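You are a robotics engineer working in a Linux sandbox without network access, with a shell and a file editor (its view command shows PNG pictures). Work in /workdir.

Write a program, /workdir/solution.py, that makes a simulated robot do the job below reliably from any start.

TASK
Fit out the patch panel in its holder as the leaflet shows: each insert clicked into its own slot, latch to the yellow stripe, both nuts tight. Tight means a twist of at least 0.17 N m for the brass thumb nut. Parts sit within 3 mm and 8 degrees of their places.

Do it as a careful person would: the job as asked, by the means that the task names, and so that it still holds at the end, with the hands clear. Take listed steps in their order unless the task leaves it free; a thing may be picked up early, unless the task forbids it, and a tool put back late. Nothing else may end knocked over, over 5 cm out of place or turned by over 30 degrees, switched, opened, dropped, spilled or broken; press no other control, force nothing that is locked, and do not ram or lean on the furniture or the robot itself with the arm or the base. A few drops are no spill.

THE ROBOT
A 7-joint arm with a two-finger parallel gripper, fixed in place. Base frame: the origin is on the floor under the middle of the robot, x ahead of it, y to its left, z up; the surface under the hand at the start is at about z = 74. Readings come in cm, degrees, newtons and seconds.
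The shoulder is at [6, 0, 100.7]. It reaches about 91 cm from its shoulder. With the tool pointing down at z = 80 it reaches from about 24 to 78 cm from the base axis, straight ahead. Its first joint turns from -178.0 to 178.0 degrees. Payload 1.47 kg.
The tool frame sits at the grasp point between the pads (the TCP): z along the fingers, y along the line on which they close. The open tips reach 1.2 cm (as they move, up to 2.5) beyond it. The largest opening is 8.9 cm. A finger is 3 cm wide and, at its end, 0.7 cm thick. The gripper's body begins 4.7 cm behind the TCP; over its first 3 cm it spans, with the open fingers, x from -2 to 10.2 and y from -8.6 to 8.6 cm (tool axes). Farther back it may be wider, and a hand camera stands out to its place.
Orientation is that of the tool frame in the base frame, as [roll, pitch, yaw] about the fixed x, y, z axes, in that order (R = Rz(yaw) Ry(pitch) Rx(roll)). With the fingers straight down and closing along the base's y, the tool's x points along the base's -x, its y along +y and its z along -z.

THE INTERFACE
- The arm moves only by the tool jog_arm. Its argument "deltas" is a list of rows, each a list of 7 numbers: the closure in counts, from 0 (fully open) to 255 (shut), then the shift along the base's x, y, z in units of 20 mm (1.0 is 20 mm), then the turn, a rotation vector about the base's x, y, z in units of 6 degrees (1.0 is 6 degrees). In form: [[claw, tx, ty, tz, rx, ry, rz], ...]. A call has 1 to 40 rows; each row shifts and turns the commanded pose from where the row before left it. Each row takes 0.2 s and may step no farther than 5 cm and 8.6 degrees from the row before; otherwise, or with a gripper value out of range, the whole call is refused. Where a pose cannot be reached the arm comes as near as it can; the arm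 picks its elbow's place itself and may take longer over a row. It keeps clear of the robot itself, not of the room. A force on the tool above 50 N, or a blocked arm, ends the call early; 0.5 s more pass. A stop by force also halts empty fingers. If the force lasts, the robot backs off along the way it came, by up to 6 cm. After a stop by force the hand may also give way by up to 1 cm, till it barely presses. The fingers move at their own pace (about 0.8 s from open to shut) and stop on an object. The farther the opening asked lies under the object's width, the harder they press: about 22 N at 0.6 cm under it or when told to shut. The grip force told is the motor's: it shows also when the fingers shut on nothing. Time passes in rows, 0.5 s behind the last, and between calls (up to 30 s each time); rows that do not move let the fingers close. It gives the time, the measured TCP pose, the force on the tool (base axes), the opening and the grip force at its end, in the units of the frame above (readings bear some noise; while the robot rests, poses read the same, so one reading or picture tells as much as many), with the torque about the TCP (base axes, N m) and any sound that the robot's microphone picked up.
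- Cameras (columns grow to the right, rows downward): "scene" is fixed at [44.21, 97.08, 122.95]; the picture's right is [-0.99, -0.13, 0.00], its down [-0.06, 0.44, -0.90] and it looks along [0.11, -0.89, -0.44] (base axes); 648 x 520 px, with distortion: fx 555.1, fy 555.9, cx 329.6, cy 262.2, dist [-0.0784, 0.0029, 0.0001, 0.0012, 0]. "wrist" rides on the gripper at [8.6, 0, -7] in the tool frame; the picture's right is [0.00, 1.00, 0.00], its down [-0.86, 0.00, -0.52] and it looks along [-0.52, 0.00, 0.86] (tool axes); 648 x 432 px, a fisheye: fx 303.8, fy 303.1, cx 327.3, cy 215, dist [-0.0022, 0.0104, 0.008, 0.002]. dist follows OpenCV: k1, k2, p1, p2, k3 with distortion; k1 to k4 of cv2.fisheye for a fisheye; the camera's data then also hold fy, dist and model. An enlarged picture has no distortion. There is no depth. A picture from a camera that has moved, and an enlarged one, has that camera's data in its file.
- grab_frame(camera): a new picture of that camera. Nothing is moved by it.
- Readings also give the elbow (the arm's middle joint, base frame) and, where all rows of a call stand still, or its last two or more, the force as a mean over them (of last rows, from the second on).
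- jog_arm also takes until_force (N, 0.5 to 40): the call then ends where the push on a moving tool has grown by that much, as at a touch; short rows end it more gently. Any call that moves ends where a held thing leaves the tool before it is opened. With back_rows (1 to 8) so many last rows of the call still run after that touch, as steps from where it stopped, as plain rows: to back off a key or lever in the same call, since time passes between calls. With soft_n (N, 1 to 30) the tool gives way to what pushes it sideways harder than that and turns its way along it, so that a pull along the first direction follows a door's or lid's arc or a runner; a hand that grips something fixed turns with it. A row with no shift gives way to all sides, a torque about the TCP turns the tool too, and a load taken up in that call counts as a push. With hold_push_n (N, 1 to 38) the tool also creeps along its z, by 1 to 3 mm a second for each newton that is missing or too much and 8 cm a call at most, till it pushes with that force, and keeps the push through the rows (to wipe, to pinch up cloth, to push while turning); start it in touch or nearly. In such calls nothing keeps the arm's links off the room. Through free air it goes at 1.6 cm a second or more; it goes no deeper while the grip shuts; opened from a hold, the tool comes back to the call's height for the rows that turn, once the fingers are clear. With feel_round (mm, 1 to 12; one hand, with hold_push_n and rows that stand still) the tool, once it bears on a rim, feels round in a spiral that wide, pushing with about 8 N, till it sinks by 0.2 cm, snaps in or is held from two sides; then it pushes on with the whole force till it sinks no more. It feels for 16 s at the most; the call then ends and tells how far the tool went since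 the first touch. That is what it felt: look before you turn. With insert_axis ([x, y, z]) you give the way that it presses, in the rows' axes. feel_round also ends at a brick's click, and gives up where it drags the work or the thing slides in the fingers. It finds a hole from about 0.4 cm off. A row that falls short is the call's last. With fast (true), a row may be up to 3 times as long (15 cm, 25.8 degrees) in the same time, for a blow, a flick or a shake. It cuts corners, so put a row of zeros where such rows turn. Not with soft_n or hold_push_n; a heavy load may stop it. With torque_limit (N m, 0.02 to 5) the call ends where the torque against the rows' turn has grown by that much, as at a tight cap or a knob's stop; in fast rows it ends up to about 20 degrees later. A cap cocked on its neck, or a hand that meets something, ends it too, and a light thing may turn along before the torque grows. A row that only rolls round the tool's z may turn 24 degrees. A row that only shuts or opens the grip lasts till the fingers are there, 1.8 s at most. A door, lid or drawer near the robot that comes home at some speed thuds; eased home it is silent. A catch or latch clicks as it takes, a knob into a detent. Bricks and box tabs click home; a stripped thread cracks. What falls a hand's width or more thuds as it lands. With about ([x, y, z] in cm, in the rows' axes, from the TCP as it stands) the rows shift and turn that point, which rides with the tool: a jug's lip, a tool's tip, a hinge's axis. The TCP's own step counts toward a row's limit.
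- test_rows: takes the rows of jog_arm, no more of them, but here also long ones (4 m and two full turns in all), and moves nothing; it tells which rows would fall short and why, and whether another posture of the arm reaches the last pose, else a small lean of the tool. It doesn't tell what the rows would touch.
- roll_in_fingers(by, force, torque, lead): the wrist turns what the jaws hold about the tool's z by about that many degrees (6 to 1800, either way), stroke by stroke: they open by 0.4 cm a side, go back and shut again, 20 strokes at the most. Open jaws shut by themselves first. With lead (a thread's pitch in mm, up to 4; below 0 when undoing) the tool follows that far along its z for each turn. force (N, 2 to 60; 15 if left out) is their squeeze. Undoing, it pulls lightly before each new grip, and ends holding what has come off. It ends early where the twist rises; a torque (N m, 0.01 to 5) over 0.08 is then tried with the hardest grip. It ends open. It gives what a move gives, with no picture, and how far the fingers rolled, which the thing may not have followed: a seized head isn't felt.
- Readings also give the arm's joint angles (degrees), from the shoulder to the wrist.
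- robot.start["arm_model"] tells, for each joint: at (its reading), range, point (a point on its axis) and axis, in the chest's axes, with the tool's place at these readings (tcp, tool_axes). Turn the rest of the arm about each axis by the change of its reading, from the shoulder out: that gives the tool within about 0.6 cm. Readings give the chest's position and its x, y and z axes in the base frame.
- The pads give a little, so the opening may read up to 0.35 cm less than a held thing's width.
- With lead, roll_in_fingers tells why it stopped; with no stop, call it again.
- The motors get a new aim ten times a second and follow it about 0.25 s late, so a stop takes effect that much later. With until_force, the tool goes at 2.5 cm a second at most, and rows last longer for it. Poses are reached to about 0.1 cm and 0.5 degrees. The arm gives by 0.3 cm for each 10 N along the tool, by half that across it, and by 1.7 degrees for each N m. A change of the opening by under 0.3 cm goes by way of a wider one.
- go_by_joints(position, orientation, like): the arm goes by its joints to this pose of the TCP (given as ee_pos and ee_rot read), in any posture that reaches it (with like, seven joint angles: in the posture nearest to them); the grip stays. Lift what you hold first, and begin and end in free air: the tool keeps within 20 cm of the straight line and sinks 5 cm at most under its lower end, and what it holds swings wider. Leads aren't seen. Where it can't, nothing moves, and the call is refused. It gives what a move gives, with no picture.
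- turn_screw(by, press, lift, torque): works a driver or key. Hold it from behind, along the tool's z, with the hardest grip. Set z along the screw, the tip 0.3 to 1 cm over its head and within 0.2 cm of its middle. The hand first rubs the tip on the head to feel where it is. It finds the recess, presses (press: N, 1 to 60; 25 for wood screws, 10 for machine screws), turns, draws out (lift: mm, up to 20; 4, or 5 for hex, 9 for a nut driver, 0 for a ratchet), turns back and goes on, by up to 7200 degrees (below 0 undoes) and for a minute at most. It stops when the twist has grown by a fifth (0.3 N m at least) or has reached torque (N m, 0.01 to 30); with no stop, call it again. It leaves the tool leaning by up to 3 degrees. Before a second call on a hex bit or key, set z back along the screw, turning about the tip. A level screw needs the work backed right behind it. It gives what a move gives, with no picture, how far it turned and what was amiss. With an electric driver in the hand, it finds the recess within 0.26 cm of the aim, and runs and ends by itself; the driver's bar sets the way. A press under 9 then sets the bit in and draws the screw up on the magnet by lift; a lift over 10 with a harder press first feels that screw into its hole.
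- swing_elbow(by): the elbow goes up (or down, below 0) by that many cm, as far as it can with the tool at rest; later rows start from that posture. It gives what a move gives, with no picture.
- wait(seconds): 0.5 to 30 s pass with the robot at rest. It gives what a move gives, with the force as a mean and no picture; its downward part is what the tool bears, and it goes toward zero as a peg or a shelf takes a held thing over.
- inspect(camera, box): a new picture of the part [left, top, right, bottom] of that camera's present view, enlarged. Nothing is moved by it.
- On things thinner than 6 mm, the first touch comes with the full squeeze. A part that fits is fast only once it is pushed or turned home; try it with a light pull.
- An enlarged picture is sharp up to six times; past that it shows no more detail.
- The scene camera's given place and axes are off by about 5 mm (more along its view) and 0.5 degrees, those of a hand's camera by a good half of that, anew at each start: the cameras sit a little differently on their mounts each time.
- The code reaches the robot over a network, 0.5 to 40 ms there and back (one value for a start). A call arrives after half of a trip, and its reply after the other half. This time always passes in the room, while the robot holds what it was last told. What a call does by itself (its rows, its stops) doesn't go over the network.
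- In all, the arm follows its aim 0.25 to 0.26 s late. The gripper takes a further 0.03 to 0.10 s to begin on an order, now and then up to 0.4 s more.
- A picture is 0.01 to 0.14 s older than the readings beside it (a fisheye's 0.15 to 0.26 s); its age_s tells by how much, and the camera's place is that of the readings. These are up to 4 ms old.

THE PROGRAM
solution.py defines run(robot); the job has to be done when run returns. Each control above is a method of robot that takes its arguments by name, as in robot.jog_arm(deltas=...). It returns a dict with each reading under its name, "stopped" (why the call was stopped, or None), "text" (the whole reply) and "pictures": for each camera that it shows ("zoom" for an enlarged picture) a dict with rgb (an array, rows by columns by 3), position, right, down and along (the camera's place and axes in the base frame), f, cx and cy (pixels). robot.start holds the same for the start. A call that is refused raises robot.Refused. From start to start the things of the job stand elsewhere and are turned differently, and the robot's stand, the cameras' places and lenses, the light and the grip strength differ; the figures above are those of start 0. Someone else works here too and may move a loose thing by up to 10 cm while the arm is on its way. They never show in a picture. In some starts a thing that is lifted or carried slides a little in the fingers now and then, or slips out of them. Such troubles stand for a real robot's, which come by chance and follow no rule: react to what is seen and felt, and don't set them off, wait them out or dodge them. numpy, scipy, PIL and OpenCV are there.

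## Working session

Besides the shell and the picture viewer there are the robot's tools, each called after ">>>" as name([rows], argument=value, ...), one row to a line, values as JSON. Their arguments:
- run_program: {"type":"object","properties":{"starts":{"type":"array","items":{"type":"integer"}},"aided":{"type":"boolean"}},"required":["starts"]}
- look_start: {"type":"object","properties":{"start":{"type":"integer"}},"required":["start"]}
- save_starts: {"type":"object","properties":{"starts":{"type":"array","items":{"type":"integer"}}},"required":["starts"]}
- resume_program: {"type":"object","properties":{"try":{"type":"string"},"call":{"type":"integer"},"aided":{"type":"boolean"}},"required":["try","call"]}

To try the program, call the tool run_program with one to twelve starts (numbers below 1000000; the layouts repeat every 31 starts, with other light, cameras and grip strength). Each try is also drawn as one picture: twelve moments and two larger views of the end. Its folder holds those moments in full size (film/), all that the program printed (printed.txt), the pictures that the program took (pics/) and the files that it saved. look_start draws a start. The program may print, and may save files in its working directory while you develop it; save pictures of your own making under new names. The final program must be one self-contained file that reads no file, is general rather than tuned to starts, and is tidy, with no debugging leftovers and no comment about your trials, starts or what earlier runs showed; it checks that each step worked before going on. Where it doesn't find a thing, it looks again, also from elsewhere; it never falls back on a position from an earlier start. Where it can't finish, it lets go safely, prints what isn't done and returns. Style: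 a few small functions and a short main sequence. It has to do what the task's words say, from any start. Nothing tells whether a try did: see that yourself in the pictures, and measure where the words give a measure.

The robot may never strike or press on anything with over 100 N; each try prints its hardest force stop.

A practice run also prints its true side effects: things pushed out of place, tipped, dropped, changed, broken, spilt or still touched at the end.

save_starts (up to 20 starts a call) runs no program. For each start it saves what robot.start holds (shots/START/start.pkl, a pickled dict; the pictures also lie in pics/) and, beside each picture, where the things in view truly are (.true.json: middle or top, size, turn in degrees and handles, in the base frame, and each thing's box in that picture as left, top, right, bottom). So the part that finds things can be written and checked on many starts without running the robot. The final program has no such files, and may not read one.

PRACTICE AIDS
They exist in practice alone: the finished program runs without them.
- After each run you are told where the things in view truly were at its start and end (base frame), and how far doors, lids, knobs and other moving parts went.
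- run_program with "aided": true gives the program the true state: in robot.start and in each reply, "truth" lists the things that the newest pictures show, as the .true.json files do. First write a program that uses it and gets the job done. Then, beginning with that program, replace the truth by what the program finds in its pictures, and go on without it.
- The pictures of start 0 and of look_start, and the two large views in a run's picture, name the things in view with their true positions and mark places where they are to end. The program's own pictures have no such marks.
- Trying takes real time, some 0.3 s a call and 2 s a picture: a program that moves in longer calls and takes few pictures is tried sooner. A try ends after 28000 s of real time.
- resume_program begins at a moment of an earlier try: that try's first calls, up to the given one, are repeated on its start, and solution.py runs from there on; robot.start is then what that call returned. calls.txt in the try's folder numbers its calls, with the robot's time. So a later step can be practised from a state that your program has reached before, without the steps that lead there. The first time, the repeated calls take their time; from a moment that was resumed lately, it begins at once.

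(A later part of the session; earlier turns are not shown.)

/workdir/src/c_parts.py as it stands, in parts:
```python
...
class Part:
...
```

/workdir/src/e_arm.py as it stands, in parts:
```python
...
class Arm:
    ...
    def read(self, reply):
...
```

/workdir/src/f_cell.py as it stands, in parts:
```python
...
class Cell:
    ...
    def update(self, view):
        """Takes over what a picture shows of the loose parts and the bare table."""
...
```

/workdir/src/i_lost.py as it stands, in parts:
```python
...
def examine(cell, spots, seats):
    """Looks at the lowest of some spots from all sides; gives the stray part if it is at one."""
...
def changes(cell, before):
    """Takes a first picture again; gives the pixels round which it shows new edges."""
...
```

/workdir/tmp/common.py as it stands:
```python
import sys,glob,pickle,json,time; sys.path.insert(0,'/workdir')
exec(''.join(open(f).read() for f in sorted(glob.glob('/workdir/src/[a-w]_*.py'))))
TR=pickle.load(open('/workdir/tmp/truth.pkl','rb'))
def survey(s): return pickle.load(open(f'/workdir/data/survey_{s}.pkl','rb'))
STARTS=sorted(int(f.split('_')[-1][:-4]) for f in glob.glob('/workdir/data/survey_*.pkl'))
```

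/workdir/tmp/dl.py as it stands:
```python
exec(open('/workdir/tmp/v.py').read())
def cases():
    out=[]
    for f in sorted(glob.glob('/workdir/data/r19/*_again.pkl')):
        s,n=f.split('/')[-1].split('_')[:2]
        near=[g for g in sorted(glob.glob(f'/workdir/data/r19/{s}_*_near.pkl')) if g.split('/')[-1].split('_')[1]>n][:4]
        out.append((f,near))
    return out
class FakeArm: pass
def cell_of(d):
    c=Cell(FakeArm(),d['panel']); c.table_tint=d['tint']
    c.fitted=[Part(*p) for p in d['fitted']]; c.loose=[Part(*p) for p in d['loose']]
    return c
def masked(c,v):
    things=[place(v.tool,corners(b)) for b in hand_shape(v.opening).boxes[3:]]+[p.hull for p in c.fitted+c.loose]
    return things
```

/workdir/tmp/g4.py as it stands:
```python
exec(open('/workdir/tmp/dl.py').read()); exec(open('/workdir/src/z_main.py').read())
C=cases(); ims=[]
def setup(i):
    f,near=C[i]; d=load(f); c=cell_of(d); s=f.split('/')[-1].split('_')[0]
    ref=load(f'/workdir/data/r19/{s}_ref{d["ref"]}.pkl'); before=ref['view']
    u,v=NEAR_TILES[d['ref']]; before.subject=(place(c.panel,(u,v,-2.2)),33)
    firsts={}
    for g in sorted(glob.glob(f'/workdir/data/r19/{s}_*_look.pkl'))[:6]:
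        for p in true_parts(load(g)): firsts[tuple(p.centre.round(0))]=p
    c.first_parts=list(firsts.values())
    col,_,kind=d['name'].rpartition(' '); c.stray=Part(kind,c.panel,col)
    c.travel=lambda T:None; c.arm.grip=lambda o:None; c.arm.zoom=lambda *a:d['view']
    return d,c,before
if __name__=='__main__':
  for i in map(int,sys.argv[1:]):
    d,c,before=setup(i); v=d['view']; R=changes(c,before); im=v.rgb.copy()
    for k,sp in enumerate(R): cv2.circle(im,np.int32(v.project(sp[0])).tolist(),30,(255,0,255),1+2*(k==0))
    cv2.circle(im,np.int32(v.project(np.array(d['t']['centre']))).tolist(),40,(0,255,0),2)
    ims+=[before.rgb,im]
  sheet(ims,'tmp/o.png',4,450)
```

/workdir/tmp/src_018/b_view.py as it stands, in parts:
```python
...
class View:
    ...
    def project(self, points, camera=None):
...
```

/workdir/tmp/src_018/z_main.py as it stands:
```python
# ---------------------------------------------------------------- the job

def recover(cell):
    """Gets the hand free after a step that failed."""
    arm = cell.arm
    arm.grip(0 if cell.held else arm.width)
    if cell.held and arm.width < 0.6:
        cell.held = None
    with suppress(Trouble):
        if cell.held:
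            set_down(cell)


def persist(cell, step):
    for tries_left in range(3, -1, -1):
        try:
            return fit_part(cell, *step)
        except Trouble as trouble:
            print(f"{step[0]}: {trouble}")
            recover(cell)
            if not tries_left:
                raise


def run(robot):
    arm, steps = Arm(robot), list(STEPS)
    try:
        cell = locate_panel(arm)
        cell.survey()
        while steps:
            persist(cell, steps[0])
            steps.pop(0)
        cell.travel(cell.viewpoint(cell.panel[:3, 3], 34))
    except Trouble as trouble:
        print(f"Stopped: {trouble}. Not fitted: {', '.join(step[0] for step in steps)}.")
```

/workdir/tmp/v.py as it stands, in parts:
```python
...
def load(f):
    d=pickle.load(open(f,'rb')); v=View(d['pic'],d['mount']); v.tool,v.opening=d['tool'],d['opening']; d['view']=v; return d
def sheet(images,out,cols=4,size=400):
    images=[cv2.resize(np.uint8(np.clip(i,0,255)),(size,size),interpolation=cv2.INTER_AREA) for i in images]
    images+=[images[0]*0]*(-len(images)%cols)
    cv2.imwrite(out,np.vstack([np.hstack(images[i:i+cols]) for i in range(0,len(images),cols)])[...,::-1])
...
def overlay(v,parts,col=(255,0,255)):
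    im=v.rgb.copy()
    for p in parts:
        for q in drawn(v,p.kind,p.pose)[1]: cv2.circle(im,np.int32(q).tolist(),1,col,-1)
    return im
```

```bash
cd /workdir && (dmesg 2>/dev/null | grep -i -E "oom|killed process" | tail -8 | cut -c1-220); ls runs/021_start191; for s in 191 192; do tail -n 2 runs/021_start$s/log.txt runs/021_start$s/calls.log 2>/dev/null | cut -c1-160; done; python - <<'EOF'
import pickle,glob
d=pickle.load(open(sorted(glob.glob('runs/021_start189/*near.pkl'))[0],'rb')); print(d['pic']['rgb'].shape)
EOF
mkdir -p data/r21; for d in runs/021_start*; do s=${d##*start}; for f in $d/v*.pkl; do [ -f $f ] && cp $f data/r21/s${s}_$(basename $f); done; [ -f $d/log.txt ] && cp $d/log.txt data/r21/s${s}_log.txt; [ -f $d/calls.log ] && cp $d/calls.log data/r21/s${s}_calls.log; done; ls data/r21 | wc -l
for s in 189 197; do echo == $s; grep -v -E "sees|press|panel moved| over |close look" runs/021_start$s/log.txt | cut -c1-150 | awk '/DROPPED/{p=1} /STEP/{if(p)print; p=0} p'; done
```

```text
calls.log
log.txt
pics
printed.txt
solution.py
v0029_001_look.pkl
v0029_002_look.pkl
v0029_003_look.pkl
v0029_004_look.pkl
v0029_005_look.pkl
v0029_006_look.pkl
v0038_007_look.pkl
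v0057_008_look.pkl
==> runs/021_start191/log.txt <==
  64   180 TROUBLE the fingers are empty
  64   180 FREE HAND yellow jack 0.0

==> runs/021_start191/calls.log <==
72 197.5 jog_arm rows=18 {} pos=[66.1, 28.51, 89.28] rot=[-179.9, -0.1, 137.2] F=[-0.03, -0.07, -0.17] Tz=[-0.04, 0.01, -0.01] w=1.0 J7=-89.8  
73 197.5 inspect rows=0 {'box': [238, 56, 416, 234]} pos=None rot=None F=None Tz=None w=None J7=0  
==> runs/021_start192/log.txt <==
  96   220 TROUBLE the fingers are empty
  96   220 FREE HAND blue jack 0.02

==> runs/021_start192/calls.log <==
105 240.5 jog_arm rows=18 {} pos=[12.49, 68.53, 92.63] rot=[179.9, 0.2, -163.8] F=[-0.16, 0.13, 0.07] Tz=[0.01, 0.0, -0.03] w=1.01 J7=-99.5  
106 240.5 inspect rows=0 {'box': [235, 55, 413, 233]} pos=None rot=None F=None Tz=None w=None J7=0  
(648, 648, 3)
585
== 189
  77   187 DROPPED blue jack row 9 of 18
  78   188 TROUBLE the fingers are empty
  78   188 FREE HAND blue jack 0.0
  88   207   FREE FIT [-8.7, 0.1, 0.9] tilt 3 match 0.07 weight 17 4 views 2 spots
  88   207  EXAMINED [-4.0, -6.6, -1.0] None None
  91   212  CHANGES [0.0, -0.1, -2.2] [[0.6, -15.3], [-0.1, -13.0]]
 100   262   FREE FIT [0.6, -14.8, -1.4] tilt 88 match 0.62 weight 448 4 views 3 spots
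 100   262  EXAMINED [0.6, -15.3, -1.0] blue jack ([-0.01, 0.03, 0.12], 34.5, 'tilt', 90)
 109   311  holds blue jack 3.27 of 3.35 [1.04, 1.65, 1.91] twist -69.8
 109   311  TOOK cost 35.12 lean [0.0, -0.0, 0.0]
 109   311   rest cost 0.95 lean [-25.44, 25.47, 0.0]
 115   344  set down [3.0, -18.0, -0.9] tilt 89.84 ([0.44, 0.34, 0.58], 122.9, 'tilt', 90)
 126   379   FREE FIT [3.3, -18.4, -1.4] tilt 87 match 0.57 weight 432 4 views 1 spots
 126   379  EXAMINED [3.0, -18.0, -1.0] blue jack ([-0.01, 0.02, 0.12], 59.9, 'tilt', 90)
 133   425  holds blue jack 2.27 of 2.29 [-1.48, 0.08, 3.28] twist -64.0
 133   425  TOOK cost 10.77 lean [-16.99, -16.95, -0.0]
 133   425   rest cost 0.37 lean [42.46, 42.4, 0.0]
 139   463  set down [0.0, -21.0, -0.5] tilt 3.37 ([-0.06, 0.11, 0.2], -0.0, 'tilt', 0)
 151   502   FREE FIT [0.0, -21.0, -0.6] tilt 0 match 0.59 weight 454 4 views 1 spots
 151   502  EXAMINED [0.0, -21.0, -1.0] blue jack ([-0.05, 0.06, 0.14], -0.8, 'tilt', 0)
 151   502 STEP blue jack -8.75
 228   812 DROPPED green jack row 6 of 10
 229   815 TROUBLE the fingers are empty
 229   815 FREE HAND green jack 0.0
 239   840   FREE FIT [1.2, 0.1, 0.8] tilt 3 match 0.29 weight 51 4 views 2 spots
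 239   840  EXAMINED [1.1, 0.2, -1.0] None None
 242   876  CHANGES [0.0, -0.1, -2.2] [[4.3, -16.0], [4.7, -13.7], [4.4, 3.4]]
 251   908   FREE FIT [4.4, -15.9, -1.1] tilt 91 match 0.58 weight 444 4 views 1 spots
 251   908  EXAMINED [4.3, -16.0, -1.0] green jack ([-0.01, 0.01, 0.07], -0.9, 'tilt', 90)
 258   955  holds green jack 1.69 of 1.71 [-1.53, 0.0, 2.94] twist -80.6
 258   955  TOOK cost 11.45 lean [-8.94, -22.27, -0.0]
 258   955   rest cost 0.6 lean [42.43, 42.42, 0.0]
 263   995  set down [3.0, -18.1, -0.5] tilt 7.0 ([-0.05, 0.1, 0.18], -0.2, 'tilt', 0)
 275  1034   FREE FIT [3.1, -18.0, -0.6] tilt 0 match 0.61 weight 418 4 views 1 spots
 275  1034  EXAMINED [3.0, -18.1, -1.0] green jack ([0.0, 0.05, 0.09], -0.2, 'tilt', 0)
 275  1034 STEP green jack 1.25
 357  1352 DROPPED spacer row 8 of 13
 358  1355 TROUBLE the fingers are empty
 358  1355 FREE HAND spacer 0.01
 367  1377   FREE FIT [-11.4, 0.2, 1.9] tilt 6 match 0.13 weight -68 4 views 2 spots
 367  1377  EXAMINED [-7.8, -0.7, -1.0] None None
 370  1403  CHANGES [-0.0, -0.1, -2.2] [[-8.1, -3.8], [4.3, 3.3]]
 378  1435   FREE FIT [-8.2, -4.3, -0.5] tilt 129 match 0.66 weight 256 4 views 2 spots
 378  1435  EXAMINED [-8.1, -3.8, -1.0] spacer ([0.04, 0.11, 0.16], 7.3, 'tilt', 52)
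 387  1485  holds spacer 1.29 of 1.39 [-1.52, 0.0, 4.38] twist 4.7
 387  1485  TOOK cost 14.68 lean [1.92, -5.68, 0.0]
 387  1485   rest cost 1.75 lean [60.0, -0.04, 0.0]
 393  1510  set down [-12.1, -15.0, -0.4] tilt 2.96 ([-0.08, -0.19, 0.05], 8.6, 'tilt', 0)
 404  1545   FREE FIT [-12.3, -15.0, -0.5] tilt 0 match 0.78 weight 261 4 views 1 spots
 404  1545  EXAMINED [-12.1, -15.0, -1.0] spacer ([-0.09, 0.01, -0.01], 104.4, 'tilt', 0)
 404  1545 STEP spacer -11.3
 582  2157 DROPPED nut row 34 of 33
 583  2160 TROUBLE the fingers are empty
 583  2160 FREE HAND nut 0.0
 593  2189   FREE FIT [11.4, 0.1, 5.8] tilt 1 match 0.84 weight 190 4 views 3 spots
 593  2189  EXAMINED [11.4, 0.2, -1.0] nut ([-0.02, 0.03, 0.0], 172.7, 'tilt', 0)
 602  2232  holds nut 2.37 of 2.4 [-0.01, 0.0, 2.78] twist -93.2
 602  2232  TOOK cost -1.75 lean [0.0, -0.0, 0.0]
 602  2232 STEP nut 11.3
== 197
 176   449 DROPPED blank row 34 of 31
 177   452 TROUBLE the fingers are empty
 177   452 FREE HAND blank 0.0
 187   485   FREE FIT [-4.0, 1.5, 1.2] tilt 1 match 0.62 weight 306 4 views 2 spots
 187   485  EXAMINED [-3.8, 0.0, -1.0] blank ([0.04, 0.04, -0.05], -0.8, 'tilt', 0)
 194   531  holds blank 2.26 of 2.28 [-0.74, -0.08, 3.17] twist -77.7
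 194   531  TOOK cost 13.88 lean [-4.9, -3.46, -0.0]
 194   531   rest cost 1.24 lean [-4.24, -4.25, -0.0]
 201   578  set down [0.0, -9.0, -1.0] tilt 0.24 ([0.01, 0.01, 0.03], -0.2, 'tilt', 0)
 212   614   FREE FIT [0.0, -9.0, -1.0] tilt 0 match 0.62 weight 320 4 views 1 spots
 212   614  EXAMINED [0.0, -9.0, -1.0] blank ([0.03, 0.02, 0.1], -0.1, 'tilt', 0)
 212   614 STEP blank -3.75
 335  1128 DROPPED spacer row 19 of 16
 336  1131 TROUBLE the fingers are empty
 336  1131 FREE HAND spacer 0.02
 345  1156   FREE FIT [11.4, -0.1, 1.8] tilt 0 match 0.61 weight 235 4 views 3 spots
 345  1156  EXAMINED [11.3, -0.0, -1.0] spacer ([0.02, 0.05, 0.04], -122.6, 'tilt', 0)
 352  1201  holds spacer 1.33 of 1.4 [-0.01, 0.0, 4.58] twist -59.3
 352  1201  TOOK cost 0.64 lean [0.0, -0.0, 0.0]
 352  1201 STEP spacer 11.3
 465  1591 DROPPED nut row 2 of 8
 466  1594 TROUBLE the fingers are empty
 466  1594 FREE HAND nut 0.0
 476  1627   FREE FIT [11.3, -0.0, 5.4] tilt 0 match 0.00 weight 0 4 views 1 spots
 476  1627  EXAMINED [-19.3, -5.2, -1.0] None None
 479  1663  CHANGES [-20.9, 0.0, -2.2] [[-20.5, -0.7]]
 488  1701   FREE FIT [-20.5, -0.6, -1.1] tilt 91 match 0.75 weight 262 4 views 1 spots
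 488  1701  EXAMINED [-20.5, -0.7, -1.0] nut ([0.01, 0.03, 0.01], 0.9, 'tilt', 90)
 498  1757 TROUBLE the fingers are empty
 498  1757 FREE HAND None 0.04
 508  1787   FREE FIT [-21.9, 1.0, -1.0] tilt 90 match 0.69 weight 238 4 views 1 spots
 508  1787  EXAMINED [-20.5, -0.6, -1.0] nut ([-0.03, -0.03, 0.03], -0.1, 'tilt', 90)
 517  1838  holds nut 2.32 of 2.4 [-0.69, 0.0, 2.1] twist -9.0
 517  1838  TOOK cost 34.15 lean [9.77, -6.97, 0.0]
 517  1838   rest cost 1.88 lean [12.0, 0.03, 0.0]
 525  1867  set down [-15.0, -12.0, -1.0] tilt 90.13 ([0.03, -0.04, 0.04], 0.3, 'tilt', 90)
 536  1901   FREE FIT [-15.0, -12.0, -1.1] tilt 90 match 0.68 weight 243 4 views 1 spots
 536  1901  EXAMINED [-15.0, -12.0, -1.0] nut ([0.07, -0.02, -0.05], 0.2, 'tilt', 90)
 542  1947  holds nut 2.32 of 2.4 [-1.61, 0.0, 3.17] twist -28.9
 542  1947  TOOK cost 13.15 lean [-24.0, 0.03, 0.0]
 542  1947   rest cost 0.57 lean [60.0, 0.17, 0.0]
 548  1980  set down [-17.9, -12.0, -1.5] tilt 6.05 ([-0.02, -0.0, 0.07], -1.2, 'tilt', 0)
 559  2016   FREE FIT [-17.9, -12.0, -1.5] tilt 2 match 0.84 weight 270 4 views 1 spots
 559  2016  EXAMINED [-17.9, -12.0, -1.0] nut ([-0.03, -0.0, 0.04], 42.8, 'tilt', 0)
 559  2016 STEP nut 11.3
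```

```bash
cd /workdir && cat > tmp/g5.py <<'EOF'
exec(open('/workdir/tmp/g4.py').read().split("if __name__")[0])
import resource,cProfile,pstats
rss=lambda:resource.getrusage(0).ru_maxrss//1024
print('rss',rss())
d,c,before=setup(0); print('rss',rss()); R=changes(c,before); print('rss changes',rss())
vs=iter([load(g)['view'] for g in C[0][1]]); c.picture=lambda *a,**k:next(vs)
pr=cProfile.Profile(); pr.enable(); p=examine(c,R[0],[]); pr.disable(); print('rss examine',rss())
pstats.Stats(pr).sort_stats('cumtime').print_stats(14)
c.update(d['view']); print('rss update',rss())
EOF
OMP_NUM_THREADS=1 python tmp/g5.py | cut -c1-130 | grep -v "^$"; for s in 193 195; do tail -n 2 data/r21/s${s}_log.txt; tail -n 1 data/r21/s${s}_calls.log | cut -c1-100; done; ls -la --time-style=full-iso runs/021_start{186,190,191,192,193,195}/{calls.log,printed.txt} | awk '{print $7,$9}'
```

```text
rss 97
rss 118
rss changes 281
rss examine 419
         4355318 function calls in 67.071 seconds
   Ordered by: cumulative time
   List reduced from 201 to 14 due to restriction <14>
   ncalls  tottime  percall  cumtime  percall filename:lineno(function)
        1    0.009    0.009   67.071   67.071 <string>:1421(examine)
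        1    0.229    0.229   65.080   65.080 <string>:1404(fit_freely)
     4080    0.237    0.000   57.408    0.014 {built-in method builtins.sum}
    20400    0.151    0.000   57.171    0.003 <string>:1412(<genexpr>)
    16320    5.968    0.000   57.021    0.003 <string>:362(scores)
    17280    1.884    0.000   33.882    0.002 <string>:327(drawn)
    17280   10.138    0.001   22.972    0.001 <string>:204(outline)
   109743   15.204    0.000   15.204    0.000 {method 'reduce' of 'numpy.ufunc' objects}
    16363   13.786    0.001   13.786    0.001 {method 'take' of 'numpy.ndarray' objects}
    72080    2.919    0.000    8.051    0.000 <string>:127(project)
    21438    0.079    0.000    6.165    0.000 {method 'max' of 'numpy.ndarray' objects}
    17441    0.053    0.000    5.998    0.000 {method 'min' of 'numpy.ndarray' objects}
rss update 419
 158   310   FREE FIT [-3.6, 1.5, 1.4] tilt 0 match 0.60 weight 260 4 views 2 spots
 158   310  EXAMINED [-3.6, 0.1, -1.0] blank ([-0.04, 0.06, 0.2], 0.5, 'tilt', 0)
158 310.1 inspect rows=0 {'box': [239, 51, 419, 231]} pos=None rot=None F=None Tz=None w=None J7=0  
  80   166 TROUBLE the fingers are empty
  80   166 FREE HAND blue jack 0.0
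89 183.2 inspect rows=0 {'box': [240, 52, 420, 232]} pos=None rot=None F=None Tz=None w=None J7=0  
23:51:11.210491457 runs/021_start186/calls.log
23:43:48.898472918 runs/021_start186/printed.txt
23:50:50.910490606 runs/021_start190/calls.log
23:49:51.689377524 runs/021_start190/printed.txt
23:49:27.746487120 runs/021_start191/calls.log
23:49:07.074931236 runs/021_start191/printed.txt
23:48:50.222485548 runs/021_start192/calls.log
23:48:29.834245080 runs/021_start192/printed.txt
23:48:47.018485413 runs/021_start193/calls.log
23:48:27.503086140 runs/021_start193/printed.txt
23:44:28.306474570 runs/021_start195/calls.log
23:44:09.443745929 runs/021_start195/printed.txt
```

```bash
cd /workdir && for s in 188 196; do echo == $s; grep -v -E "sees|panel moved|close look" data/r21/s${s}_log.txt | cut -c1-150 | awk '/STEP blank/{p=1} p' | head -60; done
```

```text
== 188
 366  1399 STEP blank -3.75
 375  1441  holds blank 1.19 of 1.2 [0.05, 0.0, 3.88] twist -138.3
 376  1446 DROPPED blank row 13 of 36
 377  1449 TROUBLE the fingers are empty
 377  1449 FREE HAND blank 0.0
 387  1477   FREE FIT [-3.7, 0.2, 0.5] tilt 3 match 0.35 weight 106 4 views 2 spots
 387  1477  EXAMINED [3.4, 0.6, -1.0] None None
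 390  1513  CHANGES [0.0, -0.0, -2.2] [[-6.2, 8.6], [7.1, 3.0]]
 399  1547   FREE FIT [-3.7, 0.2, 0.2] tilt 4 match 0.45 weight 77 4 views 3 spots
 399  1547  EXAMINED [-6.2, 8.6, -1.0] blank ([-1.6, 10.23, -0.89], -35.3, 'tilt', 180)
 408  1596 TROUBLE the fingers are empty
 408  1596 FREE HAND None 0.01
 418  1625   FREE FIT [-3.7, 0.1, 0.1] tilt 26 match 0.49 weight 226 4 views 2 spots
 418  1625  EXAMINED [-3.8, 0.1, -1.0] blank ([-1.66, 10.2, -0.99], 144.6, 'tilt', 180)
 418  1625 TROUBLE the blank cannot be reached
 418  1625 FREE HAND None 0.99
 426  1681   FREE FIT [-3.8, -0.0, -0.2] tilt 173 match 0.47 weight 240 4 views 2 spots
 426  1681  EXAMINED [-3.7, 0.1, -1.0] blank ([-1.76, 10.27, -1.28], -33.9, 'tilt', 180)
 435  1730  holds blank 2.12 of 1.91 [0.4, 0.09, 2.02] twist -48.2
 435  1730  TOOK cost 47.56 lean [-23.99, -0.6, -0.0]
 435  1730   rest cost 1.61 lean [30.0, 0.02, 0.0]
 437  1745 TROUBLE something is in the way of the blank
 437  1745 FREE HAND blank 2.09
 437  1745   rest cost 0.17 lean [30.0, 0.02, 0.0]
 439  1762 TROUBLE something is in the way of the blank
 439  1762 FREE HAND blank 2.09
 439  1762   rest cost 0.17 lean [30.0, 0.02, 0.0]
 441  1781 TROUBLE something is in the way of the blank
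 441  1781 FREE HAND blank 2.09
 441  1781   rest cost 0.18 lean [30.0, 0.02, 0.0]
 443  1792 TROUBLE something is in the way of the blank
== 196
 161   300 STEP blank -3.75
 170   313  holds blank 1.17 of 1.2 [0.02, 0.0, 3.94] twist 55.4
 177   324  over True [0.04, 0.02, 1.31]
 178   327   press (-0.7, 12) True [-0.02, -0.03, 0.03] [-0.1, 0.4, 1.4] snap
 180   329 STEP blank 6.25
 188   375  holds blank 1.18 of 1.2 [0.01, 0.0, 3.92] twist -157.5
 189   384 DROPPED blank row 32 of 33
 190   387 TROUBLE the fingers are empty
 190   387 FREE HAND blank 0.0
 200   419   FREE FIT [6.3, 0.0, -0.2] tilt 173 match 0.53 weight 264 4 views 2 spots
 200   419  EXAMINED [6.1, -0.1, -1.0] blank ([-0.1, -9.99, -0.5], 0.9, 'tilt', 0)
 209   469  holds blank 2.08 of 1.99 [0.08, 0.09, 2.0] twist -112.9
 209   469  TOOK cost 47.13 lean [-12.0, -0.19, -0.0]
 209   469   rest cost 1.99 lean [42.0, -0.11, 0.0]
 210   496 TROUBLE the fingers are empty
 210   496 FREE HAND blank 0.03
 220   525   FREE FIT [8.7, -5.5, -1.5] tilt 173 match 0.37 weight 155 4 views 3 spots
 220   525  EXAMINED [9.6, -6.5, -1.0] None None
 223   561  CHANGES [0.0, -0.0, -2.2] [[10.4, 9.9], [15.2, 1.0], [8.6, -5.6]]
 233   600   FREE FIT [10.5, 10.3, -1.2] tilt 109 match 0.47 weight 235 4 views 1 spots
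 233   600  EXAMINED [10.4, 9.9, -1.0] blank ([-0.01, -0.05, -0.03], 0.6, 'tilt', 109)
 244   658  holds blank 1.66 of 1.71 [-1.55, 0.0, 1.52] twist -47.5
 244   658  TOOK cost 35.26 lean [2.05, -17.88, 0.0]
 244   658   rest cost 2.98 lean [25.39, -25.52, 0.0]
 249   698  set down [24.0, -6.0, -1.3] tilt 91.28 ([-0.04, -0.01, -0.12], -0.2, 'tilt', 90)
 260   733   FREE FIT [24.0, -6.0, -1.1] tilt 91 match 0.54 weight 278 4 views 1 spots
 260   733  EXAMINED [24.0, -6.0, -1.0] blank ([0.0, 0.01, 0.06], -0.2, 'tilt', 90)
 268   782  holds blank 1.7 of 1.7 [-1.55, -0.0, 3.54] twist -23.8
 268   782  TOOK cost 11.52 lean [-21.13, 21.3, 0.0]
 268   782   rest cost 0.72 lean [60.0, -0.15, 0.0]
 276   833  set down [21.0, -5.9, -1.1] tilt 0.67 ([0.01, -0.03, -0.02], -0.3, 'tilt', 0)
 288   872   FREE FIT [21.0, -6.0, -1.0] tilt 1 match 0.60 weight 324 4 views 1 spots
 288   872  EXAMINED [21.0, -5.9, -1.0] blank ([-0.01, -0.04, 0.07], 0.2, 'tilt', 0)
 288   872 STEP blank 6.25
 296   922  holds blank 1.2 of 1.2 [0.0, 0.0, 3.92] twist -4.3
 299   930  over False [0.03, -0.0, 3.82]
 302   936  over False [0.32, 0.15, 3.81]
 305   942  over False [0.08, 0.04, 3.82]
 305   942 TROUBLE the blank did not go onto its seat
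 305   942 FREE HAND blank 1.2
 305   942   rest cost 1.67 lean [-0.0, -0.0, -0.0]
 311   966  set down [12.0, -15.0, -1.0] tilt 0.0 ([0.05, -0.06, 0.12], -0.3, 'tilt', 0)
 320   993   FREE FIT [12.0, -15.0, -1.0] tilt 0 match 0.58 weight 304 4 views 1 spots
 320   993  EXAMINED [12.0, -15.0, -1.0] blank ([0.02, -0.04, 0.1], -0.2, 'tilt', 0)
 320   993 STEP blank 6.25
 331  1049  holds blank 1.2 of 1.2 [0.04, 0.0, 3.89] twist -82.4
 334  1057  over False [0.1, 0.19, 3.86]
 337  1063  over False [-0.16, -0.16, 3.81]
 340  1069  over False [0.02, -0.11, 3.81]
 340  1069 TROUBLE the blank did not go onto its seat
 340  1069 FREE HAND blank 1.2
 340  1069   rest cost 1.67 lean [-0.0, -0.0, -0.0]
 345  1091  set down [12.1, -14.9, -0.9] tilt 0.3 ([-0.05, 0.02, 0.15], 0.0, 'tilt', 0)
 354  1119   FREE FIT [12.1, -14.9, -1.0] tilt 1 match 0.56 weight 295 4 views 1 spots
 354  1119  EXAMINED [12.1, -14.9, -1.0] blank ([-0.06, -0.06, 0.11], 0.0, 'tilt', 0)
 354  1119 STEP blank 6.25
 364  1176  holds blank 1.2 of 1.2 [-0.02, -0.0, 3.91] twist -85.1
 367  1184  over False [0.02, 0.08, 3.81]
 370  1191  over False [-0.14, 0.04, 3.79]
 373  1197  over False [0.03, -0.08, 3.8]
```

```bash
cd /workdir && for s in 194 187 188; do echo == $s; grep -v -E "sees|press|panel moved| over |close look|rest cost|FREE HAND" data/r21/s${s}_log.txt | cut -c1-130 | awk '/DROPPED|TROUBLE/{p=1} /STEP/{if(p)print; p=0} p' | awk -v s=$s 's!=188 || $1<366' | sed 's/  */ /g; s/EXAMINED/EX/; s/views/v/; s/match/m/; s/weight/w/' ; done
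```

```text
== 194
 105 302 TROUBLE the fingers are empty
 115 333 FREE FIT [-8.8, 0.1, 0.9] tilt 1 m 0.28 w 60 4 v 3 spots
 115 333 EX [-8.7, 0.3, -1.0] None None
 118 369 CHANGES [0.0, -0.0, -2.2] []
 121 377 CHANGES [-21.0, -0.0, -2.2] [[-11.5, -16.4], [-9.3, -14.1], [-21.3, 16.2]]
 130 409 FREE FIT [-11.6, -16.8, -1.8] tilt 164 m 0.38 w 138 4 v 2 spots
 130 409 EX [-11.5, -16.4, -1.0] None None
 138 466 FREE FIT [-8.8, 0.1, 0.8] tilt 0 m 0.00 w 0 4 v 2 spots
 138 466 EX [-9.3, -14.1, -1.0] None None
 147 529 FREE FIT [-8.8, 0.1, 0.8] tilt 0 m 0.00 w 0 4 v 1 spots
 147 529 EX [-21.3, 16.2, -1.0] None None
 150 566 CHANGES [-27.0, 12.0, -2.2] [[-21.3, 16.2]]
 159 604 FREE FIT [-8.8, 0.1, 0.8] tilt 0 m 0.00 w 0 4 v 1 spots
 159 604 EX [-21.3, 16.2, -1.0] None None
 162 640 CHANGES [0.0, -20.0, -2.2] [[-11.5, -16.9]]
 170 670 FREE FIT [-11.7, -16.9, -1.8] tilt 172 m 0.37 w 148 4 v 1 spots
 170 670 EX [-11.5, -16.9, -1.0] None None
 173 705 CHANGES [-21.0, -20.0, -2.2] [[-11.7, -16.8], [-9.4, -12.5]]
 182 740 FREE FIT [-11.6, -17.0, -1.8] tilt 172 m 0.38 w 150 4 v 1 spots
 182 740 EX [-11.7, -16.8, -1.0] None None
 190 796 FREE FIT [-8.8, -0.1, 0.5] tilt 19 m 0.00 w 0 4 v 2 spots
 190 796 EX [-9.4, -12.5, -1.0] None None
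 193 831 CHANGES [21.0, -0.0, -2.2] []
 196 842 CHANGES [21.0, -20.0, -2.2] []
 199 852 CHANGES [27.0, 12.0, -2.2] []
 201 862 TROUBLE the arm did not arrive (out of reach)
 209 890 FREE FIT [-8.8, 0.2, 0.5] tilt 152 m 0.38 w 101 4 v 3 spots
 209 890 EX [-8.7, 0.3, -1.0] None None
 212 925 CHANGES [0.0, -0.0, -2.2] []
 215 933 CHANGES [-21.0, -0.0, -2.2] [[-11.7, -16.5], [-9.4, -14.2], [-21.2, 16.1]]
 224 967 FREE FIT [-11.6, -16.9, -1.8] tilt 172 m 0.38 w 160 4 v 2 spots
 224 967 EX [-11.7, -16.5, -1.0] None None
 232 1023 FREE FIT [-10.8, -14.3, -0.5] tilt 168 m 0.37 w 53 4 v 2 spots
 232 1023 EX [-9.4, -14.2, -1.0] blue jack ([-0.22, -0.04, 0.11], 1.7, 'tilt', 180)
 240 1073 holds blue jack 1.73 of 1.7 [1.04, 0.0, 0.98] twist -49.1
 240 1073 TOOK cost 43.09 lean [2.38, -23.88, 0.0]
 245 1100 set down [-12.1, -21.0, -0.2] tilt 108.31 ([-0.59, 0.53, 0.91], 0.7, 'tilt', 90)
 256 1133 FREE FIT [-11.5, -20.5, -1.1] tilt 89 m 0.51 w 466 4 v 1 spots
 256 1133 EX [-12.1, -21.0, -1.0] blue jack ([-0.04, -0.02, 0.09], -0.1, 'tilt', 90)
 263 1179 holds blue jack 1.7 of 1.71 [-1.37, 0.0, 3.23] twist -50.3
 263 1179 TOOK cost 9.69 lean [-21.63, -20.79, -0.0]
 269 1226 set down [-15.0, -21.1, -0.6] tilt 1.61 ([-0.05, -0.08, 0.02], 0.2, 'tilt', 0)
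 280 1260 FREE FIT [-15.2, -21.0, -0.6] tilt 1 m 0.50 w 300 4 v 1 spots
 280 1260 EX [-15.0, -21.1, -1.0] blue jack ([-0.02, 0.15, 0.05], -179.3, 'tilt', 0)
 280 1260 STEP blue jack -8.75
 291 1327 TROUBLE the fingers are empty
 300 1354 FREE FIT [-8.8, 0.1, 0.9] tilt 4 m 0.20 w 9 4 v 3 spots
 300 1354 EX [-9.5, -1.6, -1.0] None None
 303 1389 CHANGES [0.0, -0.0, -2.2] []
 306 1396 CHANGES [-21.0, -0.0, -2.2] [[-11.9, -17.1], [-16.7, -15.2], [-21.2, 16.1]]
 315 1428 FREE FIT [-11.9, -17.1, -1.8] tilt 169 m 0.39 w 92 4 v 2 spots
 315 1428 EX [-11.9, -17.1, -1.0] None None
 323 1484 FREE FIT [-17.0, -15.7, -0.9] tilt 87 m 0.50 w 336 4 v 2 spots
 323 1484 EX [-16.7, -15.2, -1.0] blue jack ([0.04, -0.06, 0.25], -179.7, 'tilt', 90)
 333 1535 holds blue jack 1.72 of 1.7 [-0.01, 0.0, 3.91] twist -142.6
 333 1535 TOOK cost 14.94 lean [31.93, 35.84, 0.0]
 340 1575 set down [-15.0, -18.0, -0.5] tilt 3.22 ([0.08, 0.05, 0.19], -179.8, 'tilt', 0)
 351 1607 FREE FIT [-15.0, -18.1, -0.6] tilt 0 m 0.57 w 416 4 v 1 spots
 351 1607 EX [-15.0, -18.0, -1.0] blue jack ([0.05, 0.02, 0.08], -0.3, 'tilt', 0)
 351 1607 STEP blue jack -8.75
 421 1852 DROPPED green jack row 14 of 11
 422 1855 TROUBLE the fingers are empty
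 432 1882 FREE FIT [2.7, -9.0, -0.6] tilt 1 m 0.57 w 389 4 v 1 spots
 432 1882 EX [2.7, -9.0, -1.0] green jack ([-0.01, -0.04, 0.04], 0.7, 'tilt', 0)
 432 1882 STEP green jack 1.25
== 187
 45 138 DROPPED red jack row 10 of 16
 46 140 TROUBLE the fingers are empty
 56 160 FREE FIT [-1.2, 0.1, 0.8] tilt 0 m 0.00 w 0 4 v 2 spots
 56 160 EX [-21.9, -9.6, -1.0] None None
 59 165 CHANGES [-21.0, 0.0, -2.2] [[-29.2, -2.4]]
 68 206 FREE FIT [-29.1, -2.1, -1.4] tilt 88 m 0.60 w 405 4 v 1 spots
 68 206 EX [-29.2, -2.4, -1.0] red jack ([-0.1, -0.11, 0.1], 106.1, 'tilt', 90)
 76 257 holds red jack 3.33 of 3.34 [0.07, 1.65, 2.26] twist 9.6
 76 257 TOOK cost 34.93 lean [7.57, -9.31, 0.0]
 82 304 set down [-21.0, -20.9, -0.8] tilt 90.08 ([0.52, -0.58, 0.68], -64.8, 'tilt', 90)
 93 335 FREE FIT [-21.8, -21.4, -1.3] tilt 89 m 0.61 w 444 4 v 1 spots
 93 335 EX [-21.0, -20.9, -1.0] red jack ([-0.05, 0.15, 0.15], -136.2, 'tilt', 90)
 100 384 holds red jack 2.3 of 2.28 [-1.43, 0.08, 3.47] twist 3.7
 100 384 TOOK cost 11.01 lean [-20.68, 21.74, 0.0]
 106 431 set down [-24.1, -21.0, -0.5] tilt 1.59 ([0.01, -0.09, 0.13], 179.9, 'tilt', 0)
 117 468 FREE FIT [-24.2, -21.0, -0.5] tilt 0 m 0.54 w 351 4 v 1 spots
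 117 468 EX [-24.1, -21.0, -1.0] red jack ([-0.03, 0.04, 0.11], 0.3, 'tilt', 0)
 117 468 STEP red jack -1.25
 126 524 TROUBLE the fingers are empty
 136 553 FREE FIT [-1.2, 0.1, 0.8] tilt 0 m 0.00 w 0 4 v 1 spots
 136 553 EX [-14.1, -11.8, -1.0] None None
 139 589 CHANGES [-21.0, -20.0, -2.2] [[-24.3, -20.7], [-33.8, -34.9], [-0.1, -1.0]]
 148 628 FREE FIT [-24.2, -20.9, -0.5] tilt 1 m 0.56 w 357 4 v 1 spots
 148 628 EX [-24.3, -20.7, -1.0] red jack ([0.02, 0.07, 0.12], 0.4, 'tilt', 0)
 148 628 STEP red jack -1.25
 174 719 DROPPED yellow jack row 2 of 10
 175 722 TROUBLE the fingers are empty
 185 751 FREE FIT [-6.3, 0.1, 0.8] tilt 0 m 0.00 w 0 4 v 2 spots
 185 751 EX [0.2, -12.7, -1.0] None None
 188 786 CHANGES [-0.0, -20.0, -2.2] [[4.7, -21.6]]
 197 819 FREE FIT [4.4, -21.8, -0.5] tilt 1 m 0.54 w 393 4 v 1 spots
 197 819 EX [4.7, -21.6, -1.0] yellow jack ([0.04, -0.0, 0.13], -0.1, 'tilt', 0)
 197 819 STEP yellow jack -6.25
 350 1494 DROPPED blank row 2 of 8
 351 1497 TROUBLE the fingers are empty
 361 1523 FREE FIT [6.2, 0.2, 0.2] tilt 5 m 0.00 w 12 4 v 2 spots
 361 1523 EX [-2.3, -2.0, -1.0] None None
 364 1559 CHANGES [-0.0, -0.0, -2.2] [[-0.2, 6.2]]
 373 1591 FREE FIT [0.0, 6.5, -1.1] tilt 109 m 0.60 w 293 4 v 2 spots
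 373 1591 EX [-0.2, 6.2, -1.0] blank ([0.03, 0.0, 0.02], 0.0, 'tilt', 109)
 381 1640 holds blank 1.7 of 1.71 [0.24, -0.0, 2.32] twist -86.0
 381 1640 TOOK cost 36.58 lean [16.81, -6.45, 0.0]
 387 1664 set down [0.0, -9.0, -1.1] tilt 91.37 ([0.04, -0.07, 0.05], 0.0, 'tilt', 90)
 398 1695 FREE FIT [-0.1, -9.1, -1.0] tilt 91 m 0.62 w 312 4 v 1 spots
 398 1695 EX [0.0, -9.0, -1.0] blank ([-0.03, 0.05, 0.14], -0.9, 'tilt', 90)
 404 1739 holds blank 1.65 of 1.71 [-1.59, -0.0, 3.23] twist -61.3
 404 1739 TOOK cost 10.7 lean [-21.53, -20.9, -0.0]
 410 1764 set down [-0.1, -9.0, -1.0] tilt 0.58 ([0.07, -0.06, 0.06], 0.3, 'tilt', 0)
 421 1799 FREE FIT [-0.2, -9.0, -0.9] tilt 1 m 0.59 w 307 4 v 1 spots
 421 1799 EX [-0.1, -9.0, -1.0] blank ([0.07, 0.05, 0.12], -0.1, 'tilt', 0)
 421 1799 STEP blank 6.25
 468 1952 DROPPED spacer row 10 of 7
 469 1954 TROUBLE the fingers are empty
 478 1982 FREE FIT [11.2, -0.1, 1.8] tilt 0 m 0.62 w 241 4 v 3 spots
 478 1982 EX [11.0, -0.0, -1.0] spacer ([0.01, 0.02, 0.04], 3.4, 'tilt', 0)
 484 2026 holds spacer 1.34 of 1.4 [0.06, -0.0, 4.53] twist -72.1
 484 2026 TOOK cost 0.85 lean [0.0, -0.0, 0.0]
 484 2026 STEP spacer 11.3
 498 2058 DROPPED bar row 12 of 16
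 499 2061 TROUBLE the fingers are empty
 509 2086 FREE FIT [0.7, 1.7, -1.3] tilt 37 m 0.43 w 746 4 v 3 spots
 509 2086 EX [11.4, -0.1, -1.0] None None
 512 2121 CHANGES [20.9, -0.1, -2.2] [[11.1, -5.4], [6.0, -6.8], [8.4, -5.9]]
 520 2151 FREE FIT [-0.3, -8.5, -1.6] tilt 90 m 0.64 w 1296 4 v 1 spots
 520 2151 EX [11.1, -5.4, -1.0] bar ([-0.05, 0.16, -0.05], 179.7, 'tilt', 90)
 531 2196 holds bar 0.98 of 1.0 [-11.37, -0.5, 2.18] twist -69.3
 531 2196 TOOK cost 33.12 lean [0.0, -0.0, 0.0]
 532 2203 TROUBLE the fingers are empty
 542 2233 FREE FIT [-0.2, -0.2, 4.4] tilt 4 m 0.05 w 83 4 v 1 spots
 542 2233 EX [7.7, -7.4, -1.0] None None
 545 2258 CHANGES [-0.1, -0.0, -2.2] [[8.1, -6.5], [-6.3, -11.0], [-9.5, -12.0]]
 554 2291 FREE FIT [-0.2, -0.1, 4.5] tilt 10 m 0.05 w 65 4 v 1 spots
 554 2291 EX [8.1, -6.5, -1.0] None None
 562 2340 FREE FIT [-0.0, -0.3, 4.2] tilt 3 m 0.07 w -15 4 v 1 spots
 562 2340 EX [-6.3, -11.0, -1.0] None None
 570 2382 FREE FIT [-0.1, -9.2, -1.6] tilt 90 m 0.55 w 1286 4 v 1 spots
 570 2382 EX [-9.5, -12.0, -1.0] bar ([0.16, -0.17, -0.01], 0.3, 'tilt', 90)
 578 2416 holds bar 0.99 of 1.0 [11.29, -0.5, 2.29] twist -68.8
 578 2416 TOOK cost 33.19 lean [0.0, -0.0, 0.0]
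 584 2439 set down [-6.1, -14.9, 8.5] tilt 90.1 ([1.67, -1.62, 10.08], 0.1, 'tilt', 90)
 596 2475 FREE FIT [-0.2, -1.3, 5.8] tilt 12 m 0.01 w -44 4 v 1 spots
 596 2475 EX [-9.7, -19.2, -1.0] None None
 599 2494 CHANGES [-0.1, -20.0, -2.2] [[-15.6, -24.8], [-8.8, -17.5], [-0.3, -9.5]]
 607 2524 FREE FIT [-7.6, -16.4, -1.5] tilt 91 m 0.58 w 998 4 v 1 spots
 607 2524 EX [-15.6, -24.8, -1.0] bar ([0.13, -0.13, 0.06], -0.7, 'tilt', 90)
 614 2557 holds bar 1.01 of 1.0 [11.31, -0.5, 2.38] twist -77.1
 614 2557 TOOK cost 33.43 lean [0.0, -0.0, 0.0]
 622 2582 set down [-9.0, -17.9, 8.5] tilt 90.35 ([1.87, -1.9, 10.08], -0.4, 'tilt', 90)
 634 2617 FREE FIT [0.0, 0.0, 4.2] tilt 0 m 0.00 w 0 4 v 1 spots
 634 2617 EX [-12.7, -22.2, -1.0] None None
 637 2638 CHANGES [-21.1, -20.0, -2.2] [[-18.9, -27.8], [-11.8, -20.5], [-16.3, -24.9]]
== 188
 47 128 TROUBLE the fingers are empty
 57 148 FREE FIT [-0.8, 0.3, 0.5] tilt 138 m 0.38 w 123 4 v 1 spots
 57 148 EX [-1.3, 0.0, -1.0] None None
 60 182 CHANGES [0.0, 0.0, -2.2] [[4.2, -0.0]]
 69 205 FREE FIT [3.3, -1.1, 1.6] tilt 1 m 0.52 w 355 4 v 1 spots
 69 205 EX [4.2, -0.0, -1.0] red jack ([0.04, 0.06, 0.02], 0.9, 'tilt', 0)
 77 226 holds red jack 2.27 of 2.28 [-0.03, -0.08, 3.89] twist -51.9
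 77 226 TOOK cost 8.47 lean [-0.0, -0.0, -0.0]
 83 271 set down [2.9, -15.0, -0.6] tilt 0.3 ([0.06, -0.01, 0.1], 0.0, 'tilt', 0)
 94 310 FREE FIT [3.0, -15.0, -0.6] tilt 0 m 0.61 w 425 4 v 1 spots
 94 310 EX [2.9, -15.0, -1.0] red jack ([0.08, -0.01, 0.12], 0.3, 'tilt', 0)
 94 310 STEP red jack -1.25
 125 412 DROPPED yellow jack row 7 of 11
 126 415 TROUBLE the fingers are empty
 136 446 FREE FIT [-7.6, 0.2, 0.5] tilt 127 m 0.38 w 94 4 v 1 spots
 136 446 EX [-6.4, -0.2, -1.0] None None
 139 482 CHANGES [-0.0, 0.0, -2.2] [[4.1, -5.4]]
 148 516 FREE FIT [4.4, -5.5, -0.8] tilt 67 m 0.54 w 413 4 v 2 spots
 148 516 EX [4.1, -5.4, -1.0] yellow jack ([-0.06, -0.08, 0.05], 177.1, 'tilt', 69)
 156 564 holds yellow jack 2.11 of 2.16 [-1.35, 0.08, 4.39] twist -124.6
 156 564 TOOK cost 17.69 lean [-3.94, -11.33, -0.0]
 164 614 set down [-2.9, -14.9, -0.5] tilt 0.48 ([0.03, 0.18, 0.18], 167.1, 'tilt', 0)
 176 652 FREE FIT [-2.8, -14.9, -0.6] tilt 0 m 0.58 w 399 4 v 1 spots
 176 652 EX [-2.9, -14.9, -1.0] yellow jack ([0.01, 0.03, 0.12], -0.5, 'tilt', 0)
 176 652 STEP yellow jack -6.25
 265 960 DROPPED green jack row 13 of 13
 266 963 TROUBLE the fingers are empty
 276 989 FREE FIT [1.2, 0.1, 0.9] tilt 2 m 0.25 w 37 4 v 2 spots
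 276 989 EX [1.2, 0.1, -1.0] None None
 279 1025 CHANGES [0.0, 0.0, -2.2] [[-7.2, 6.1], [-6.1, 10.4]]
 288 1063 FREE FIT [-6.9, 5.7, -1.1] tilt 91 m 0.59 w 408 4 v 3 spots
 288 1063 EX [-7.2, 6.1, -1.0] green jack ([0.04, 0.03, 0.06], 0.9, 'tilt', 90)
 296 1112 holds green jack 1.68 of 1.71 [-1.66, -0.0, 2.91] twist -63.5
 296 1112 TOOK cost 37.85 lean [-0.0, -0.0, -0.0]
 304 1161 set down [-18.1, -9.0, -1.1] tilt 90.43 ([0.02, 0.13, 0.05], 0.2, 'tilt', 90)
 315 1194 FREE FIT [-18.0, -9.0, -1.1] tilt 90 m 0.59 w 457 4 v 1 spots
 315 1194 EX [-18.1, -9.0, -1.0] green jack ([0.08, 0.06, 0.12], 0.0, 'tilt', 90)
 324 1244 holds green jack 1.72 of 1.7 [-1.32, -0.0, 3.12] twist -31.2
 324 1244 TOOK cost 9.73 lean [-30.0, -0.01, -0.0]
 332 1280 set down [-21.0, -9.1, -0.5] tilt 5.96 ([0.01, 0.08, 0.18], -0.1, 'tilt', 0)
 343 1316 FREE FIT [-21.0, -9.0, -0.6] tilt 0 m 0.55 w 358 4 v 1 spots
 343 1316 EX [-21.0, -9.1, -1.0] green jack ([0.03, 0.05, 0.08], 0.0, 'tilt', 0)
 343 1316 STEP green jack 1.25
```

```bash
cd /workdir && grep -E "^(199|200|201) " data/r21/s194_calls.log | cut -c1-330; cat > tmp/g6.py <<'EOF'
exec(open('/workdir/tmp/v.py').read())
ims=[]
for a in sys.argv[1:]:
    s,n=a.split(':')
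    for f in sorted(glob.glob(f'data/r2*/s{s}_v{int(n):04d}_*near.pkl')):
        d=load(f); v=d['view']; p=Part(d['stray'][0],d['result']); c=np.int32(v.project(p.middle)).clip(130,518)
        im=overlay(v,[p]) if len(ims)%4==3 else v.rgb
        ims.append(255*(im[c[1]-130:c[1]+130,c[0]-130:c[0]+130]/255)**.7)
sheet(ims,'tmp/o.png',4,390)
EOF
python tmp/g6.py 196:200 188:418 193:158 194:232
```

```text
199 851.6 inspect rows=0 {'box': [198, 104, 448, 354]} pos=None rot=None F=None Tz=None w=None J7=0  
200 860.6 jog_arm rows=12 {} pos=[57.33, -34.75, 102.35] rot=[180.0, 0.4, 113.7] F=[-0.1, 1.2, 0.9] Tz=[-0.02, 0.0, -0.03] w=8.88 J7=-174.1  
201 862.2 jog_arm rows=5 {} pos=[57.31, -34.79, 102.36] rot=[180.0, 0.3, 113.8] F=[0.4, 0.2, -0.3] Tz=[0.01, 0.01, -0.02] w=8.88 J7=-174.5  
```

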